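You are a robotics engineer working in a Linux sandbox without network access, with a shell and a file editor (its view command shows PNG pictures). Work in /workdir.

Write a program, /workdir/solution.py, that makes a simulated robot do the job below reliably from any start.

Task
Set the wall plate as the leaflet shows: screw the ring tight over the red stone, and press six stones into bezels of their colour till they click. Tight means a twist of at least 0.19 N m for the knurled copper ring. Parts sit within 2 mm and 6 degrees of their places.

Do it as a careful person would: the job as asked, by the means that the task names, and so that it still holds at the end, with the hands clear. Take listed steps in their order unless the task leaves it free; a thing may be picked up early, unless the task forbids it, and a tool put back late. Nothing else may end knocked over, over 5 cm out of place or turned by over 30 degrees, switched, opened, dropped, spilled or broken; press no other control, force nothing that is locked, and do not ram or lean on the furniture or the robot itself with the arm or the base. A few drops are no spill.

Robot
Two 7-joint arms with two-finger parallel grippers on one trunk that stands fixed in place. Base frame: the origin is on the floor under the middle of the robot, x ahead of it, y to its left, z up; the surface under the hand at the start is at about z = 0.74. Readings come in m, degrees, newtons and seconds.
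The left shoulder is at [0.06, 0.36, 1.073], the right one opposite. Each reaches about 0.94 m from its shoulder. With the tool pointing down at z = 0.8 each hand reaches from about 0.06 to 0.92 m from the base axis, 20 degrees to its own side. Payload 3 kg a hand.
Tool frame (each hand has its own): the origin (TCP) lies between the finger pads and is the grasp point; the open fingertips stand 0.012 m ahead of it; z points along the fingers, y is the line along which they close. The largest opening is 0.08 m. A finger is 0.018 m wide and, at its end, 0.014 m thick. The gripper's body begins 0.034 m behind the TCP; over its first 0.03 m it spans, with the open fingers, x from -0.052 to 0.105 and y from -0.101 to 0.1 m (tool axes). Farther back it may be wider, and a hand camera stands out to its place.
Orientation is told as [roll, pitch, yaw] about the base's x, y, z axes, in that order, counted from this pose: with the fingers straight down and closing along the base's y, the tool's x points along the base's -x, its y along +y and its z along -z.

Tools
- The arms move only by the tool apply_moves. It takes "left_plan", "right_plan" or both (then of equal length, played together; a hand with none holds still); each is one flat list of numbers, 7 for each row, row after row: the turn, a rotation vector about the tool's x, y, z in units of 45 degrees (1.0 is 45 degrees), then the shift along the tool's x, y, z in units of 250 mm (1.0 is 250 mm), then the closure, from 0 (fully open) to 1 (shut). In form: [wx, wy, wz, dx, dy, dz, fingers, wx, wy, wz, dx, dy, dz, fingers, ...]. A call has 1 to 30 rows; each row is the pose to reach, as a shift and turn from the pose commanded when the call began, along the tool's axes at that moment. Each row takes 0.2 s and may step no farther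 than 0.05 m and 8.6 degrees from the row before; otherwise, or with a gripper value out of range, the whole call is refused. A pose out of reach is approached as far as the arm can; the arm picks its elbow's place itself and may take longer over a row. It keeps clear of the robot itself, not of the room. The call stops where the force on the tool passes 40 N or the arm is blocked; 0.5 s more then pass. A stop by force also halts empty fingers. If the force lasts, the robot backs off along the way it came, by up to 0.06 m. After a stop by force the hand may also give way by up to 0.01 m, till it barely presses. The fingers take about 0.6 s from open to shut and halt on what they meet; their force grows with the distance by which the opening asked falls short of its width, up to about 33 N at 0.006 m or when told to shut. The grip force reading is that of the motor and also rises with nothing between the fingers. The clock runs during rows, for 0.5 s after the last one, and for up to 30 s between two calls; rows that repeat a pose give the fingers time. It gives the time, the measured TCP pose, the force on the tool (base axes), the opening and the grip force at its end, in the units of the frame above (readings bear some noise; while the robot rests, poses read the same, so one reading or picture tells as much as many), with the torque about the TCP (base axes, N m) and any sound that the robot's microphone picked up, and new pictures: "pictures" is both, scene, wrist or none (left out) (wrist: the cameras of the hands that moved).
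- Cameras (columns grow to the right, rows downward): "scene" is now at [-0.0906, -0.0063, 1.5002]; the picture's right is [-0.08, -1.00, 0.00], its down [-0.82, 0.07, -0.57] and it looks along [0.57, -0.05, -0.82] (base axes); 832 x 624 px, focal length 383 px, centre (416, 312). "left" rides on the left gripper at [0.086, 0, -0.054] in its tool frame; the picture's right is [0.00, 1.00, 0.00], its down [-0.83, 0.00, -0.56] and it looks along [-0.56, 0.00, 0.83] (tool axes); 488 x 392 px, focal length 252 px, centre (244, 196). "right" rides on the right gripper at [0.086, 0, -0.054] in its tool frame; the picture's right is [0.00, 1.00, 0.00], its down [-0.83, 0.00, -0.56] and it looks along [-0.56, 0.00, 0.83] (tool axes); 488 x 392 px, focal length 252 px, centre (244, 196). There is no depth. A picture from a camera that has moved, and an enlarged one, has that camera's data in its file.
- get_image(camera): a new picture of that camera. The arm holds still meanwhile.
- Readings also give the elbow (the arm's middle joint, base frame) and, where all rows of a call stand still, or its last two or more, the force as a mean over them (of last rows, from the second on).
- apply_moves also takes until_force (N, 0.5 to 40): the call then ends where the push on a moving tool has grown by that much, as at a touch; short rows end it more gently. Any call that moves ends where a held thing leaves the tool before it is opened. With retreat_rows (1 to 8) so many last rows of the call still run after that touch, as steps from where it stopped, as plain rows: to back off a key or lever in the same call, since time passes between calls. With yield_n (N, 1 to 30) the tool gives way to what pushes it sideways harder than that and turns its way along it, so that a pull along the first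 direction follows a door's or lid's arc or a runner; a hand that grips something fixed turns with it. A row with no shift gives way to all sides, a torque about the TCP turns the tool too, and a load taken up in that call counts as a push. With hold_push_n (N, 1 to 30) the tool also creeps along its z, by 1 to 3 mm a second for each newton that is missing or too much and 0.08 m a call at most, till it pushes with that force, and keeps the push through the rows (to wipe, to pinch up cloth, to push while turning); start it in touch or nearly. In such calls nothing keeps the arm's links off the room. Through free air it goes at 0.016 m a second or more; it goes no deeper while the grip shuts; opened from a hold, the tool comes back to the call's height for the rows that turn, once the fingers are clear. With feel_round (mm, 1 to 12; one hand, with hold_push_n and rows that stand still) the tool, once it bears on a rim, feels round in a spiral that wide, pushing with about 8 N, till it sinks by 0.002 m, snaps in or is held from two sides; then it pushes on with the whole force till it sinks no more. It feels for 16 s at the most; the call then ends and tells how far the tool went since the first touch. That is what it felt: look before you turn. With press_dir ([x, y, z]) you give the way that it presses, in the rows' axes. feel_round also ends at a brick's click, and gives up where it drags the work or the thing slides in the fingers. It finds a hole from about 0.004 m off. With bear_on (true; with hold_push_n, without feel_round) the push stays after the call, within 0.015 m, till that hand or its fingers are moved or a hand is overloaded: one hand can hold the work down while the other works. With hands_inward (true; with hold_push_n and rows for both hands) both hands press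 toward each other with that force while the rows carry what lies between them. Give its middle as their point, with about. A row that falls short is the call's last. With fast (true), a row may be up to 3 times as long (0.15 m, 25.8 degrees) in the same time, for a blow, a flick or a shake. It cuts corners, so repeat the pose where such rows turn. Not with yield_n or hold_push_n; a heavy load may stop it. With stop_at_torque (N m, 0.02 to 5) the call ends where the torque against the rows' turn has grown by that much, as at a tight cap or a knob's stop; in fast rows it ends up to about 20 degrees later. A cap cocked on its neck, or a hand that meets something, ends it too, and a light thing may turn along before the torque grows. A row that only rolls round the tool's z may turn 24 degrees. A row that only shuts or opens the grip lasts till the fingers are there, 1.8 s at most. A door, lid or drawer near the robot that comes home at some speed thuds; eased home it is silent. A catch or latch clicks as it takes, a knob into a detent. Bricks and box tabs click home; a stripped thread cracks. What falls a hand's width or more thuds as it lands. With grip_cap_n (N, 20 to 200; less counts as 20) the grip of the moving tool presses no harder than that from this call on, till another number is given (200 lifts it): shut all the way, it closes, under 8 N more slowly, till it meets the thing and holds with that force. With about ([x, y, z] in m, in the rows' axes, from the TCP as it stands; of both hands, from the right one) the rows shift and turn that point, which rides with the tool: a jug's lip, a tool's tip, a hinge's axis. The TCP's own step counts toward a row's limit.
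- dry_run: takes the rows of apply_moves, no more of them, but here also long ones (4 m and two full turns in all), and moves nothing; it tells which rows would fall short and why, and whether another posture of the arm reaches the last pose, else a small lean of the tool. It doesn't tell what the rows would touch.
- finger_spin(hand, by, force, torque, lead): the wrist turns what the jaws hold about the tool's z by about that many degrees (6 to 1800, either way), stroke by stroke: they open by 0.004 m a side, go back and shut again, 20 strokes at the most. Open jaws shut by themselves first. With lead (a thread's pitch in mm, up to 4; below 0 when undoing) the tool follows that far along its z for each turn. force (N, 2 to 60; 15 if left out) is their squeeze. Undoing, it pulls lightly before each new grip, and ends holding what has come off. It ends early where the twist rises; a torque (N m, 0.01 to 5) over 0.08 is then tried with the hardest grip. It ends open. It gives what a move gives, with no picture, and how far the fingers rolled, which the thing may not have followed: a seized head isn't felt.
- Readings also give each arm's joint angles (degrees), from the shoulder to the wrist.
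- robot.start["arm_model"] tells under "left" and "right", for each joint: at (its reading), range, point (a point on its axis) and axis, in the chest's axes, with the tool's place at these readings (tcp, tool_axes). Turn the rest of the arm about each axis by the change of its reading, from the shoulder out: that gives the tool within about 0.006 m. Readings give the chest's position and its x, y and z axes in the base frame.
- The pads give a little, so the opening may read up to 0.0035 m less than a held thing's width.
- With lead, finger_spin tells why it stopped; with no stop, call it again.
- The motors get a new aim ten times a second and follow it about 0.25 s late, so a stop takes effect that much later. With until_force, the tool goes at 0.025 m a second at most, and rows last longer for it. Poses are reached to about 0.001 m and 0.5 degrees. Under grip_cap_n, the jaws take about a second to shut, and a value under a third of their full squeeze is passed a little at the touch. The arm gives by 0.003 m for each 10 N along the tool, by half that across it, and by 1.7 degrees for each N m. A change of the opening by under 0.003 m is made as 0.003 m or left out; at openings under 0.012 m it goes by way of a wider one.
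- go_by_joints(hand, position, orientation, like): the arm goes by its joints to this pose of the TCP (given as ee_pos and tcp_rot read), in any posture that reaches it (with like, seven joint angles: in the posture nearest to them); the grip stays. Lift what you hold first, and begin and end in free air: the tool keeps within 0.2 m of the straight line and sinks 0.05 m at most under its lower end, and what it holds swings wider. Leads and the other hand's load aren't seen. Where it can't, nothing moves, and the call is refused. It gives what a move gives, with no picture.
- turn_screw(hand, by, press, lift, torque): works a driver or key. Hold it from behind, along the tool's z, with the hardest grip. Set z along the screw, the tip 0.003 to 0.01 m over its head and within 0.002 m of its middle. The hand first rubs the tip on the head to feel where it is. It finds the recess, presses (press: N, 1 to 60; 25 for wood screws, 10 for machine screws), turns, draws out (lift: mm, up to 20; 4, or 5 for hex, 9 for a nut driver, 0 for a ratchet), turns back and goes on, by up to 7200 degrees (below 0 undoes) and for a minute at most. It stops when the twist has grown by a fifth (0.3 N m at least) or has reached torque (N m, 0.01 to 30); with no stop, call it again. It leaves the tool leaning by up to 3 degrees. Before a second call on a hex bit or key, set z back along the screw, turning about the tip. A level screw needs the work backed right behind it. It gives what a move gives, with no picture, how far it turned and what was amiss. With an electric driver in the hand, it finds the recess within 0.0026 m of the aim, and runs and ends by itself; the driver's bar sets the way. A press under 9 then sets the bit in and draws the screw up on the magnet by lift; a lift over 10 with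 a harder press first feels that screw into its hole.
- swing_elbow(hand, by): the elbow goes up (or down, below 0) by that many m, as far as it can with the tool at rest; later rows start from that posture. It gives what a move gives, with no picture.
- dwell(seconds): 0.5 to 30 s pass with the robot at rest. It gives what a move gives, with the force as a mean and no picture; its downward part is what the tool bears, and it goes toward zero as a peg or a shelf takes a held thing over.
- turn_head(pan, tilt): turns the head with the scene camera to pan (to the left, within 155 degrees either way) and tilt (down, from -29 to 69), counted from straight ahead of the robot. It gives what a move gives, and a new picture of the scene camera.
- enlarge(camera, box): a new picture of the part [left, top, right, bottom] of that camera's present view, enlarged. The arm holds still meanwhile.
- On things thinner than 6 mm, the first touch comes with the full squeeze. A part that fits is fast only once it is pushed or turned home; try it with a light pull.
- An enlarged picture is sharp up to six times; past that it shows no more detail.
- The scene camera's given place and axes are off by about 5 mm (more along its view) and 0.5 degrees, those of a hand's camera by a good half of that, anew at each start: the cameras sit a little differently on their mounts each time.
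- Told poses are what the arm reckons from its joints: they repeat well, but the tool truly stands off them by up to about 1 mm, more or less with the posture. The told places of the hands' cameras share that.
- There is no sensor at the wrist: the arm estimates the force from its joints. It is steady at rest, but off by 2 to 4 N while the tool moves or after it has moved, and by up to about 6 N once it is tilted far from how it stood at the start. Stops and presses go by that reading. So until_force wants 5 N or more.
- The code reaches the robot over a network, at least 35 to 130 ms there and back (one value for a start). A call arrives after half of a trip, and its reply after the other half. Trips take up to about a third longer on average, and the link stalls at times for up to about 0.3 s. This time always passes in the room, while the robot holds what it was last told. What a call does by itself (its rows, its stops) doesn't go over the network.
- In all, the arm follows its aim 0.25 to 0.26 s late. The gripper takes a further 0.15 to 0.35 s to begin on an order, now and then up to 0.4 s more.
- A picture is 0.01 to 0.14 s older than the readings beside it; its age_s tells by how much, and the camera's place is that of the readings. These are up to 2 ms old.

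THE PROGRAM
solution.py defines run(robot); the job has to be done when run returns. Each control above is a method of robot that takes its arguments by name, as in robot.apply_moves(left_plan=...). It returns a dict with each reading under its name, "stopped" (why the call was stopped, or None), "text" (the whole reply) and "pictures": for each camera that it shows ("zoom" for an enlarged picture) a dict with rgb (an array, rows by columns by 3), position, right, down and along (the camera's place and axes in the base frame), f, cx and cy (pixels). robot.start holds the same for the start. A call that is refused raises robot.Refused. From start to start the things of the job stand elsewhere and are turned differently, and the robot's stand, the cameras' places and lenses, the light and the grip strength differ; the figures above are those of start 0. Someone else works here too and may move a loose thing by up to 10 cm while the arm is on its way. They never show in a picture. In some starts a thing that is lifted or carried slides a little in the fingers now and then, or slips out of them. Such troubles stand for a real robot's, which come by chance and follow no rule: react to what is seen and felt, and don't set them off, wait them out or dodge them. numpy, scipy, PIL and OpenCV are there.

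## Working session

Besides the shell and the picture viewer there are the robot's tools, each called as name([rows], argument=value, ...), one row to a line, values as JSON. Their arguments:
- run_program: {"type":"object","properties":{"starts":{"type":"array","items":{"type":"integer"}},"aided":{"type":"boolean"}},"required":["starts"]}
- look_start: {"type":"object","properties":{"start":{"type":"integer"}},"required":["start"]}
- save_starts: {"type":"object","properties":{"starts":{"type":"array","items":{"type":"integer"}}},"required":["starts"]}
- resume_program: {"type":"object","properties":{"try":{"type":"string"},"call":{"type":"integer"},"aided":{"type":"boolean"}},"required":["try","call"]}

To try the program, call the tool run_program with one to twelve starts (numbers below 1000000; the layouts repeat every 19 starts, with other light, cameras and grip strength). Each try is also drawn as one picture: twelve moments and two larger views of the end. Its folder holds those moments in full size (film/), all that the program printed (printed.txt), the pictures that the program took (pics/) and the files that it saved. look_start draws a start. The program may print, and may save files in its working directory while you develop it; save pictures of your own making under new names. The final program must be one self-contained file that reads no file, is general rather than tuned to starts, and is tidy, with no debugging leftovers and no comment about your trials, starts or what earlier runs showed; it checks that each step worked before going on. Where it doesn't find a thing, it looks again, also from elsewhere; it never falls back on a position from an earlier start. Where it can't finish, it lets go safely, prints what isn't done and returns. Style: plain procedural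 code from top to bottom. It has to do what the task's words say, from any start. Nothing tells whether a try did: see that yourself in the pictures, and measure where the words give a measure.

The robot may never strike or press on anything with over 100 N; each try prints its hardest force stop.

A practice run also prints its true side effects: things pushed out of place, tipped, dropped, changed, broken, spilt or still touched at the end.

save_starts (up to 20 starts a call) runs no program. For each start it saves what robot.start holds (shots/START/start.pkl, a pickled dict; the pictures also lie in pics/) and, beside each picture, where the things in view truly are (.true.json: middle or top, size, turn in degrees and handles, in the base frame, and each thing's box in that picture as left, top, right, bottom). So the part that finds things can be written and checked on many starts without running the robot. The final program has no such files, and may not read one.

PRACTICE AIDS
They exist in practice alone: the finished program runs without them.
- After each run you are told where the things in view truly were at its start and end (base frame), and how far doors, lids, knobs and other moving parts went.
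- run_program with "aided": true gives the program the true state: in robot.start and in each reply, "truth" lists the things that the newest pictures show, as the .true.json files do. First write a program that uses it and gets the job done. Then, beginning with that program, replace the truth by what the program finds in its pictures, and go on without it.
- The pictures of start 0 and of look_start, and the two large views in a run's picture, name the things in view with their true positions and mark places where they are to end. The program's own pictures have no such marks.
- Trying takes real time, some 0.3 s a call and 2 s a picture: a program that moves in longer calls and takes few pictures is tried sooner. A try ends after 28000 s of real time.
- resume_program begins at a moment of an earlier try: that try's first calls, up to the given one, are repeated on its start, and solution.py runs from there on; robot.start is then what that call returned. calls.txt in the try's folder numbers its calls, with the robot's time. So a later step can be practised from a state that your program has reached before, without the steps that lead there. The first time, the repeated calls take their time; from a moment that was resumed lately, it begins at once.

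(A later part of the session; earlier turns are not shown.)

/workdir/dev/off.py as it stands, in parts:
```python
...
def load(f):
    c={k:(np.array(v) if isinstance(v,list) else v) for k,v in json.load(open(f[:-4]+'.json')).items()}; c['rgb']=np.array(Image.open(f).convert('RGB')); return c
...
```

```bash
cd /workdir; ls runs/011_start2 runs/011_start2/pics | head -40; python3 - <<'E'
import json,glob,collections
import numpy as np
d=collections.defaultdict(list)
for k in range(19):
    f=sorted(glob.glob(f'shots/{k}/pics/*scene*.true.json'))[0]
    T=json.load(open(f)); T=T if isinstance(T,list) else T.get('things',T)
    if k==0: print(T[0])
    pl=[t for t in T if 'engraved' in t['name']][0]
    parts=[t for t in T if any(c in t['name'] for c in('red ','teal','blue','green','ring')) and 'leaflet' not in t['name']]
    for t in T:
        c=np.array(t.get('centre',t.get('top',[0,0,0])))
        dp=np.linalg.norm(c[:2]-pl['centre'][:2]); dq=min(np.linalg.norm(c[:2]-q['centre'][:2]) for q in parts if q is not t)
        d[t['name']].append((t.get('size'),round(c[2],3),round(dp,3),round(dq,3)))
for n,v in d.items():
    print(n,len(v),v[0][0],'z',min(x[1] for x in v),max(x[1] for x in v),'to plate',min(x[2] for x in v),'to part',min(x[3] for x in v))
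E
```

```text
runs/011_start2:
calls.txt
film
film.png
log.txt
pics
printed.txt
solution.py

runs/011_start2/pics:
000_left.json
000_left.png
000_right.json
000_right.png
000_scene.json
000_scene.png
006_scene.json
006_scene.png
007_scene.json
007_scene.png
008_zoom.json
008_zoom.png
013_right.json
013_right.png
014_right.json
014_right.png
016_right.json
016_right.png
019_right.json
019_right.png
021_right.json
021_right.png
023_right.json
023_right.png
027_right.json
027_right.png
032_right.json
032_right.png
033_zoom.json
033_zoom.png
{'name': 'engraved wall plate', 'centre': [0.511, -0.102, 0.748], 'size': [0.16, 0.16, 0.016], 'yaw': -84.0, 'tilt': 0, 'foot_top_z': [0.74, 0.756], 'box': [403, 258, 467, 309]}
engraved wall plate 19 [0.16, 0.16, 0.016] z 0.748 0.748 to plate 0.0 to part 0.113
large red stone 19 [0.028, 0.028, 0.024] z 0.752 0.752 to plate 0.117 to part 0.05
teal stone 38 [0.02, 0.02, 0.019] z 0.749 0.749 to plate 0.125 to part 0.043
blue stone 38 [0.02, 0.02, 0.019] z 0.749 0.749 to plate 0.113 to part 0.043
green stone 38 [0.02, 0.02, 0.019] z 0.749 0.749 to plate 0.113 to part 0.043
knurled copper ring 19 [0.042, 0.041, 0.012] z 0.746 0.746 to plate 0.159 to part 0.056
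brown mailer right lid wing 14 None z 0.741 0.741 to plate 0.354 to part 0.126
round brass pill case 15 [0.054, 0.054, 0.018] z 0.749 0.749 to plate 0.261 to part 0.062
brown mailer right back ear 12 None z 0.741 0.741 to plate 0.331 to part 0.148
yellow stone 13 [0.02, 0.02, 0.019] z 0.749 0.749 to plate 0.115 to part 0.039
brown mailer lid 4 None z 0.741 0.741 to plate 0.448 to part 0.22
brown mailer tuck flap 4 None z 0.741 0.741 to plate 0.46 to part 0.231
wall plate leaflet 10 [0.4, 0.193, 0.265] z 0.873 0.873 to plate 0.243 to part 0.148
polish flask 15 [0.036, 0.036, 0.094] z 0.787 0.787 to plate 0.303 to part 0.141
rouge stick 9 [0.026, 0.026, 0.07] z 0.775 0.775 to plate 0.377 to part 0.216
white stone 11 [0.02, 0.02, 0.019] z 0.749 0.749 to plate 0.125 to part 0.054
brown mailer right inner wall 9 None z 0.741 0.741 to plate 0.271 to part 0.077
brown mailer back wall 2 None z 0.741 0.741 to plate 0.463 to part 0.265
brown mailer right outer wall 6 None z 0.741 0.741 to plate 0.342 to part 0.142
brown mailer right wall top 5 None z 0.741 0.741 to plate 0.309 to part 0.109
polishing caddy 1 [0.394, 0.304, 0.036] z 0.758 0.758 to plate 0.422 to part 0.297
brown mailer right front ear 1 None z 0.741 0.741 to plate 0.403 to part 0.162
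brown mailer 1 [0.166, 0.103, 0.003] z 0.741 0.741 to plate 0.476 to part 0.268
mailer leaflet 1 [0.42, 0.193, 0.265] z 0.873 0.873 to plate 0.618 to part 0.498
```

```bash
cd /workdir; for r in 006 007 008 009; do echo == $r; ls runs/${r}_start0 | tr '\n' ' '; grep -c . runs/${r}_start0/printed.txt; done; grep -n "Tz\|T=" runs/008_start0/printed.txt runs/008_start0/log.txt 2>/dev/null | cut -c1-200 | tail -50
```

```text
== 006
a0.pkl a0.png a1.pkl a1.png a2.pkl a2.png a3.pkl a3.png a4.pkl a4.png a5.pkl a5.png a6.pkl a6.png a7.pkl a7.png a8.pkl a8.png a9.pkl a9.png b0.pkl b0.png b1.pkl b1.png b2.pkl b2.png b3.pkl b3.png b4.pkl b4.png b5.pkl b5.png b6.pkl b6.png c3.pkl c3.png c6.pkl c6.png calls.txt d0.pkl d0.png film film.png log.txt pics printed.txt solution.py 0
== 007
c01.pkl c01.png c02.pkl c02.png c03.pkl c03.png c04.pkl c04.png c05.pkl c05.png c06.pkl c06.png c11.pkl c11.png c12.pkl c12.png c13.pkl c13.png c14.pkl c14.png c15.pkl c15.png c16.pkl c16.png c21.pkl c21.png calls.txt film film.png log.txt pics printed.txt s.pkl s.png solution.py x.pkl x.png 0
== 008
c.pkl c.png c1.pkl c1.png c10.pkl c10.png c11.pkl c11.png c12.pkl c12.png c13.pkl c13.png c14.pkl c14.png c15.pkl c15.png c16.pkl c16.png c17.pkl c17.png c18.pkl c18.png c19.pkl c19.png c2.pkl c2.png c20.pkl c20.png c21.pkl c21.png c22.pkl c22.png c23.pkl c23.png c24.pkl c24.png c25.pkl c25.png c26.pkl c26.png c27.pkl c27.png c28.pkl c28.png c29.pkl c29.png c3.pkl c3.png c4.pkl c4.png c5.pkl c5.png c6.pkl c6.png c7.pkl c7.png c8.pkl c8.png c9.pkl c9.png calls.txt dn.pkl dn.png film film.png log.txt o.pkl o.png pics printed.txt s.pkl s.png solution.py up.pkl up.png 0
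== 009
0a1.pkl 0a1.png 0a3.pkl 0a3.png 0a6.pkl 0a6.png 0a7.pkl 0a7.png 0a8.pkl 0a8.png 0e.pkl 0e.png 0hand.pkl 0hand.png 0p12.pkl 0p12.png 0p16.pkl 0p16.png 0p20.pkl 0p20.png 0p25.pkl 0p25.png 0p30.pkl 0p30.png 0p8.pkl 0p8.png 1a1.pkl 1a1.png 1a3.pkl 1a3.png 1a6.pkl 1a6.png 1a7.pkl 1a7.png 1a8.pkl 1a8.png 1e.pkl 1e.png 1f.pkl 1f.png 1hand.pkl 1hand.png 2a1.pkl 2a1.png 2a3.pkl 2a3.png 2a6.pkl 2a6.png 2a7.pkl 2a7.png 2a8.pkl 2a8.png 2e.pkl 2e.png 2f.pkl 2f.png 2hand.pkl 2hand.png 3a1.pkl 3a1.png 3a3.pkl 3a3.png 3a6.pkl 3a6.png 3a7.pkl 3a7.png 3a8.pkl 3a8.png 3e.pkl 3e.png 3hand.pkl 3hand.png 3p12.pkl 3p12.png 3p16.pkl 3p16.png 3p20.pkl 3p20.png 3p25.pkl 3p25.png 3p30.pkl 3p30.png 3p8.pkl 3p8.png calls.txt film film.png log.txt pics printed.txt solution.py up.pkl up.png 0
runs/008_start0/log.txt:1:go o [ 0.5118 -0.1041  0.7662] t=89.4 p=[0.5117, -0.1041, 0.766] r=[-0.6, 0.2, -90.5] F=[-1.7, -0.8, 0.4] T=[0.15, -0.16, -0.01] o=0.0557 g=0.1 cam-cmd [0. 0. 0.] [0. 0. 0.] 
runs/008_start0/log.txt:2:go up [ 0.5118 -0.1041  0.7742] t=90.2 p=[0.5116, -0.1041, 0.7738] r=[-0.6, 0.2, -90.5] F=[-0.4, 0.1, 0.9] T=[-0.01, -0.04, -0.14] o=0.0557 g=0.1 cam-cmd [ 0.04 -0.08 -0.53] 
runs/008_start0/log.txt:3:go None [ 0.5117 -0.1031  0.773 ] t=94.3 p=[0.5115, -0.1032, 0.7737] r=[0.0, -0.3, 45.4] F=[-1.1, 0.7, 1.4] T=[0.06, -0.15, -0.04] o=0.0557 g=0.0  
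runs/008_start0/log.txt:4:go None [ 0.5117 -0.1031  0.773 ] t=96.0 p=[0.511, -0.1029, 0.7729] r=[-0.3, 0.0, 90.3] F=[0.2, -2.2, 0.8] T=[0.19, -0.02, 0.05] o=0.0557 g=0.1  
runs/008_start0/log.txt:5:go dn [ 0.5117 -0.1031  0.766 ] t=97.0 p=[0.5113, -0.1024, 0.7661] r=[-0.3, -0.1, 90.0] F=[-1.5, -1.5, -1.4] T=[0.19, -0.31, 0.05] o=0.0557 g=0.1 cam-cmd [-0.05 -0.08  0.03] 
runs/008_start0/log.txt:6:go None [ 0.5117 -0.1031  0.766 ] t=98.9 p=[0.5114, -0.1024, 0.7662] r=[-0.3, -0.1, 90.0] F=[-1.2, -1.7, -1.2] T=[0.15, -0.25, 0.11] o=0.0406 g=32.8  
runs/008_start0/log.txt:7:go c [ 0.5117 -0.1031  0.766 ] t=101.8 p=[0.5125, -0.1033, 0.7658] r=[-0.1, -0.4, 0.1] F=[-2.1, -2.4, 7.8] T=[0.03, -0.27, 0.03] o=0.0406 g=33.3 cam-cmd [ 0.9  -0.75 -0.23] [
runs/008_start0/log.txt:8:go c [ 0.5126 -0.1039  0.7658] t=104.9 p=[0.5116, -0.1042, 0.7658] r=[0.0, 0.0, -89.9] F=[-2.8, -4.2, 6.4] T=[0.16, -0.02, 0.05] o=0.0406 g=32.9 cam-cmd [-0.85 -0.67 -0.13] [
runs/008_start0/log.txt:10:go o [ 0.5117 -0.1045  0.7656] t=106.6 p=[0.5116, -0.1043, 0.7658] r=[0.0, 0.0, -89.8] F=[-0.1, -0.5, 0.5] T=[0.15, -0.02, 0.04] o=0.0565 g=0.0 cam-cmd [-0.04  0.   -0.01] [
runs/008_start0/log.txt:11:go up [ 0.5117 -0.1045  0.7736] t=107.4 p=[0.5115, -0.1036, 0.7712] r=[0.0, 0.0, -89.8] F=[0.9, -1.5, 0.1] T=[0.14, 0.04, -0.19] o=0.0565 g=0.1 cam-cmd [ 0.15  0.7  -2.5 ] [
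runs/008_start0/log.txt:12:go None [ 0.5117 -0.1031  0.773 ] t=111.5 p=[0.5105, -0.102, 0.7734] r=[0.1, -0.4, 45.2] F=[-0.5, -1.6, 1.7] T=[0.24, -0.23, -0.13] o=0.0565 g=0.1  
runs/008_start0/log.txt:13:go None [ 0.5117 -0.1031  0.773 ] t=113.2 p=[0.5108, -0.1017, 0.7732] r=[0.1, -0.5, 90.0] F=[-0.4, -1.0, 0.8] T=[0.16, -0.22, -0.07] o=0.0565 g=0.2  
runs/008_start0/log.txt:14:go dn [ 0.5117 -0.1031  0.766 ] t=114.1 p=[0.5108, -0.102, 0.7659] r=[0.1, -0.5, 89.8] F=[-1.3, -0.7, 1.4] T=[0.09, -0.23, 0.0] o=0.0565 g=0.0 cam-cmd [-0.5   0.84 -0.1 ] [ 
runs/008_start0/log.txt:15:go None [ 0.5117 -0.1031  0.766 ] t=115.6 p=[0.5109, -0.102, 0.766] r=[0.1, -0.5, 89.8] F=[-2.2, -1.4, 1.1] T=[0.24, -0.29, -0.02] o=0.0406 g=33.3  
runs/008_start0/log.txt:16:go c [ 0.5117 -0.1031  0.766 ] t=117.7 p=[0.5121, -0.1026, 0.7657] r=[0.2, -0.4, 30.2] F=[-4.6, -5.9, 16.2] T=[0.08, -0.11, 0.0] o=0.0406 g=33.0 cam-cmd [ 0.76  0.02 -0.34] 
runs/008_start0/log.txt:17:go c1 [ 0.5125 -0.1031  0.7657] t=119.0 p=[0.5123, -0.1027, 0.7655] r=[0.2, 0.1, 25.8] F=[-4.2, -4.8, 15.5] T=[0.11, -0.12, -0.08] o=0.0406 g=32.4 cam-cmd [-0.02 -0.1  -0.11
runs/008_start0/log.txt:19:go c2 [ 0.5124 -0.1032  0.7655] t=120.2 p=[0.5123, -0.1027, 0.7653] r=[-0.2, 0.0, 22.1] F=[-4.6, -4.9, 13.4] T=[0.24, -0.1, -0.13] o=0.0406 g=32.6 cam-cmd [ 0.35  0.12 -0.01
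runs/008_start0/log.txt:21:go c3 [ 0.5128 -0.1031  0.7655] t=121.5 p=[0.5123, -0.1028, 0.7653] r=[-0.1, -0.2, 18.2] F=[-4.5, -8.2, 14.3] T=[0.19, -0.11, -0.14] o=0.0406 g=33.4 cam-cmd [-0.2  -0.18 -0.
runs/008_start0/log.txt:23:go c4 [ 0.5126 -0.1033  0.7655] t=122.7 p=[0.5124, -0.1028, 0.7651] r=[0.2, -0.1, 14.0] F=[-2.2, -8.3, 15.0] T=[0.19, -0.08, 0.03] o=0.0406 g=33.0 cam-cmd [ 0.07 -0.02 -0.31
runs/008_start0/log.txt:25:go c5 [ 0.5126 -0.1033  0.7651] t=124.0 p=[0.5125, -0.1028, 0.765] r=[0.2, -0.1, 10.1] F=[-1.4, -5.9, 13.1] T=[-0.07, 0.0, 0.05] o=0.0406 g=32.8 cam-cmd [ 0.09 -0.09 -0.12] 
runs/008_start0/log.txt:27:go c6 [ 0.5127 -0.1034  0.765 ] t=125.3 p=[0.5125, -0.1029, 0.7649] r=[-0.1, -0.1, 5.8] F=[-2.9, -7.5, 14.2] T=[0.13, -0.06, -0.07] o=0.0406 g=33.2 cam-cmd [ 0.18 -0.12 -0.0
runs/008_start0/log.txt:29:go c7 [ 0.5129 -0.1035  0.765 ] t=126.5 p=[0.5125, -0.103, 0.7648] r=[0.0, 0.0, 2.2] F=[-1.0, -7.3, 15.7] T=[0.12, 0.14, -0.04] o=0.0406 g=33.5 cam-cmd [-0.23  0.13 -0.07] [
runs/008_start0/log.txt:31:go c8 [ 0.5127 -0.1034  0.7649] t=127.8 p=[0.5125, -0.1031, 0.7648] r=[0.0, -0.1, -1.8] F=[0.0, -6.3, 15.8] T=[0.11, 0.2, 0.07] o=0.0406 g=33.3 cam-cmd [ 0.21 -0.41 -0.04] [
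runs/008_start0/log.txt:33:go c9 [ 0.5129 -0.1038  0.7649] t=129.1 p=[0.5126, -0.1032, 0.7647] r=[0.0, 0.0, -6.0] F=[-1.4, -9.0, 13.8] T=[0.26, 0.07, -0.09] o=0.0406 g=33.0 cam-cmd [-0.08  0.23 -0.22]
runs/008_start0/log.txt:35:go c10 [ 0.5128 -0.1035  0.7646] t=130.3 p=[0.5125, -0.1032, 0.7647] r=[0.0, -0.2, -9.8] F=[-1.7, -6.0, 12.7] T=[-0.1, -0.08, 0.12] o=0.0406 g=33.3 cam-cmd [-0.02 -0.25  0.0
runs/008_start0/log.txt:37:go c11 [ 0.5128 -0.1038  0.7647] t=131.6 p=[0.5126, -0.1033, 0.7646] r=[-0.1, 0.1, -13.5] F=[-0.4, -8.5, 12.7] T=[0.42, -0.07, 0.27] o=0.0406 g=33.0 cam-cmd [ 0.03 -0.08  0.
runs/008_start0/log.txt:39:go c12 [ 0.5128 -0.1039  0.7648] t=132.8 p=[0.5126, -0.1036, 0.7645] r=[0.3, 0.1, -17.8] F=[-3.6, -8.1, 12.7] T=[0.26, -0.44, 0.34] o=0.0406 g=33.1 cam-cmd [-0.09  0.02 -0.3
runs/008_start0/log.txt:41:go c13 [ 0.5127 -0.1038  0.7645] t=134.1 p=[0.5125, -0.1037, 0.7644] r=[0.2, -0.1, -21.9] F=[-2.7, -6.4, 13.4] T=[0.03, -0.18, 0.44] o=0.0406 g=32.9 cam-cmd [-0.14 -0.32 -0.
runs/008_start0/log.txt:43:go c14 [ 0.5126 -0.1042  0.7644] t=135.3 p=[0.5126, -0.1033, 0.7643] r=[0.0, -0.1, -25.8] F=[-2.2, -7.6, 12.5] T=[0.3, -0.23, 0.59] o=0.0407 g=32.5 cam-cmd [0.07 0.52 0.09] 
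runs/008_start0/log.txt:45:go c15 [ 0.5127 -0.1036  0.7645] t=136.6 p=[0.5129, -0.1034, 0.7638] r=[0.0, 0.1, -30.3] F=[-2.3, -6.5, 13.6] T=[0.22, -0.18, 0.49] o=0.041 g=32.7 cam-cmd [ 0.23  0.02 -0.61
runs/008_start0/log.txt:47:go c16 [ 0.5129 -0.1036  0.7638] t=137.8 p=[0.5124, -0.1031, 0.7631] r=[0.1, 0.1, -33.9] F=[-2.1, -9.1, 14.5] T=[0.34, -0.11, 0.33] o=0.0413 g=33.1 cam-cmd [-0.35  0.17 -0.9
runs/008_start0/log.txt:49:go c17 [ 0.5125 -0.1034  0.7629] t=139.1 p=[0.5125, -0.1029, 0.7626] r=[0.0, -0.3, -37.7] F=[-2.9, -9.0, 14.9] T=[0.31, 0.05, 0.37] o=0.0413 g=32.9 cam-cmd [ 0.04  0.08 -0.6
runs/008_start0/log.txt:51:go c18 [ 0.5126 -0.1034  0.7623] t=140.3 p=[0.5122, -0.1027, 0.7626] r=[0.0, 0.2, -42.3] F=[-2.4, -5.6, 14.3] T=[0.06, -0.21, 0.28] o=0.0412 g=33.2 cam-cmd [-0.11  0.25  0.2
runs/008_start0/log.txt:53:go c19 [ 0.5125 -0.1031  0.7626] t=141.6 p=[0.5122, -0.1028, 0.7626] r=[0.0, -0.2, -46.3] F=[-3.8, -5.1, 15.2] T=[0.24, -0.15, 0.22] o=0.0409 g=32.7 cam-cmd [-0.06  0.05 -0.
runs/008_start0/log.txt:55:go c20 [ 0.5124 -0.1031  0.7623] t=142.8 p=[0.5122, -0.1028, 0.7626] r=[0.0, 0.0, -49.9] F=[-4.5, -7.9, 14.8] T=[0.1, -0.02, 0.18] o=0.0406 g=33.2 cam-cmd [-0.27 -0.17 -0.01
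runs/008_start0/log.txt:57:go c21 [ 0.5121 -0.1032  0.7623] t=144.1 p=[0.5121, -0.1024, 0.7625] r=[0.1, -0.1, -53.3] F=[-3.9, -7.8, 17.9] T=[0.02, 0.14, 0.39] o=0.0406 g=33.1 cam-cmd [0.31 0.56 0.27] 
runs/008_start0/log.txt:59:go c22 [ 0.5124 -0.1027  0.7626] t=145.3 p=[0.5122, -0.1019, 0.7625] r=[0.1, 0.1, -57.7] F=[-2.5, -5.7, 13.3] T=[0.22, -0.32, 0.56] o=0.0406 g=32.9 cam-cmd [0.17 0.42 0.01] 
runs/008_start0/log.txt:61:go c23 [ 0.5126 -0.1023  0.7626] t=146.6 p=[0.5121, -0.1018, 0.7625] r=[0.1, 0.2, -62.2] F=[-1.2, -2.3, 13.7] T=[0.15, -0.02, 0.54] o=0.041 g=32.7 cam-cmd [-0.19  0.26 -0.2 
runs/008_start0/log.txt:63:go c24 [ 0.5124 -0.102   0.7624] t=147.8 p=[0.512, -0.1017, 0.7625] r=[0.1, 0.0, -65.9] F=[-2.3, -2.1, 13.3] T=[-0.08, 0.25, 0.38] o=0.0412 g=33.1 cam-cmd [-0.04 -0.05  0.16
runs/008_start0/log.txt:65:go c25 [ 0.5124 -0.102   0.7626] t=149.0 p=[0.512, -0.1018, 0.7625] r=[0.0, 0.2, -70.1] F=[-5.9, -2.6, 16.6] T=[0.14, -0.11, 0.27] o=0.0413 g=33.0 cam-cmd [-0.03  0.05 -0.11
runs/008_start0/log.txt:67:go c26 [ 0.5124 -0.102   0.7625] t=150.3 p=[0.5119, -0.1017, 0.7625] r=[0.1, -0.1, -74.1] F=[-2.9, -2.1, 16.6] T=[-0.11, -0.03, 0.21] o=0.041 g=33.1 cam-cmd [-0.2   0.08  0.
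runs/008_start0/log.txt:69:go c27 [ 0.5122 -0.1019  0.7626] t=151.5 p=[0.5118, -0.1016, 0.7625] r=[0.1, -0.2, -78.4] F=[-2.6, -3.9, 13.1] T=[0.25, -0.02, 0.08] o=0.0408 g=33.3 cam-cmd [-0.01 -0.03 -0.
runs/008_start0/log.txt:71:go c28 [ 0.5122 -0.1019  0.7625] t=152.8 p=[0.5118, -0.1015, 0.7625] r=[0.0, 0.1, -81.4] F=[-3.6, -4.1, 15.2] T=[0.4, -0.54, 0.17] o=0.0406 g=32.8 cam-cmd [-0.03  0.13  0.02
runs/008_start0/log.txt:73:go c29 [ 0.5121 -0.1018  0.7625] t=154.0 p=[0.512, -0.1011, 0.7624] r=[0.1, -0.2, -85.4] F=[-1.8, -3.0, 11.7] T=[0.25, -0.55, 0.41] o=0.0406 g=32.6 cam-cmd [0.14 0.23 0.02] 
```

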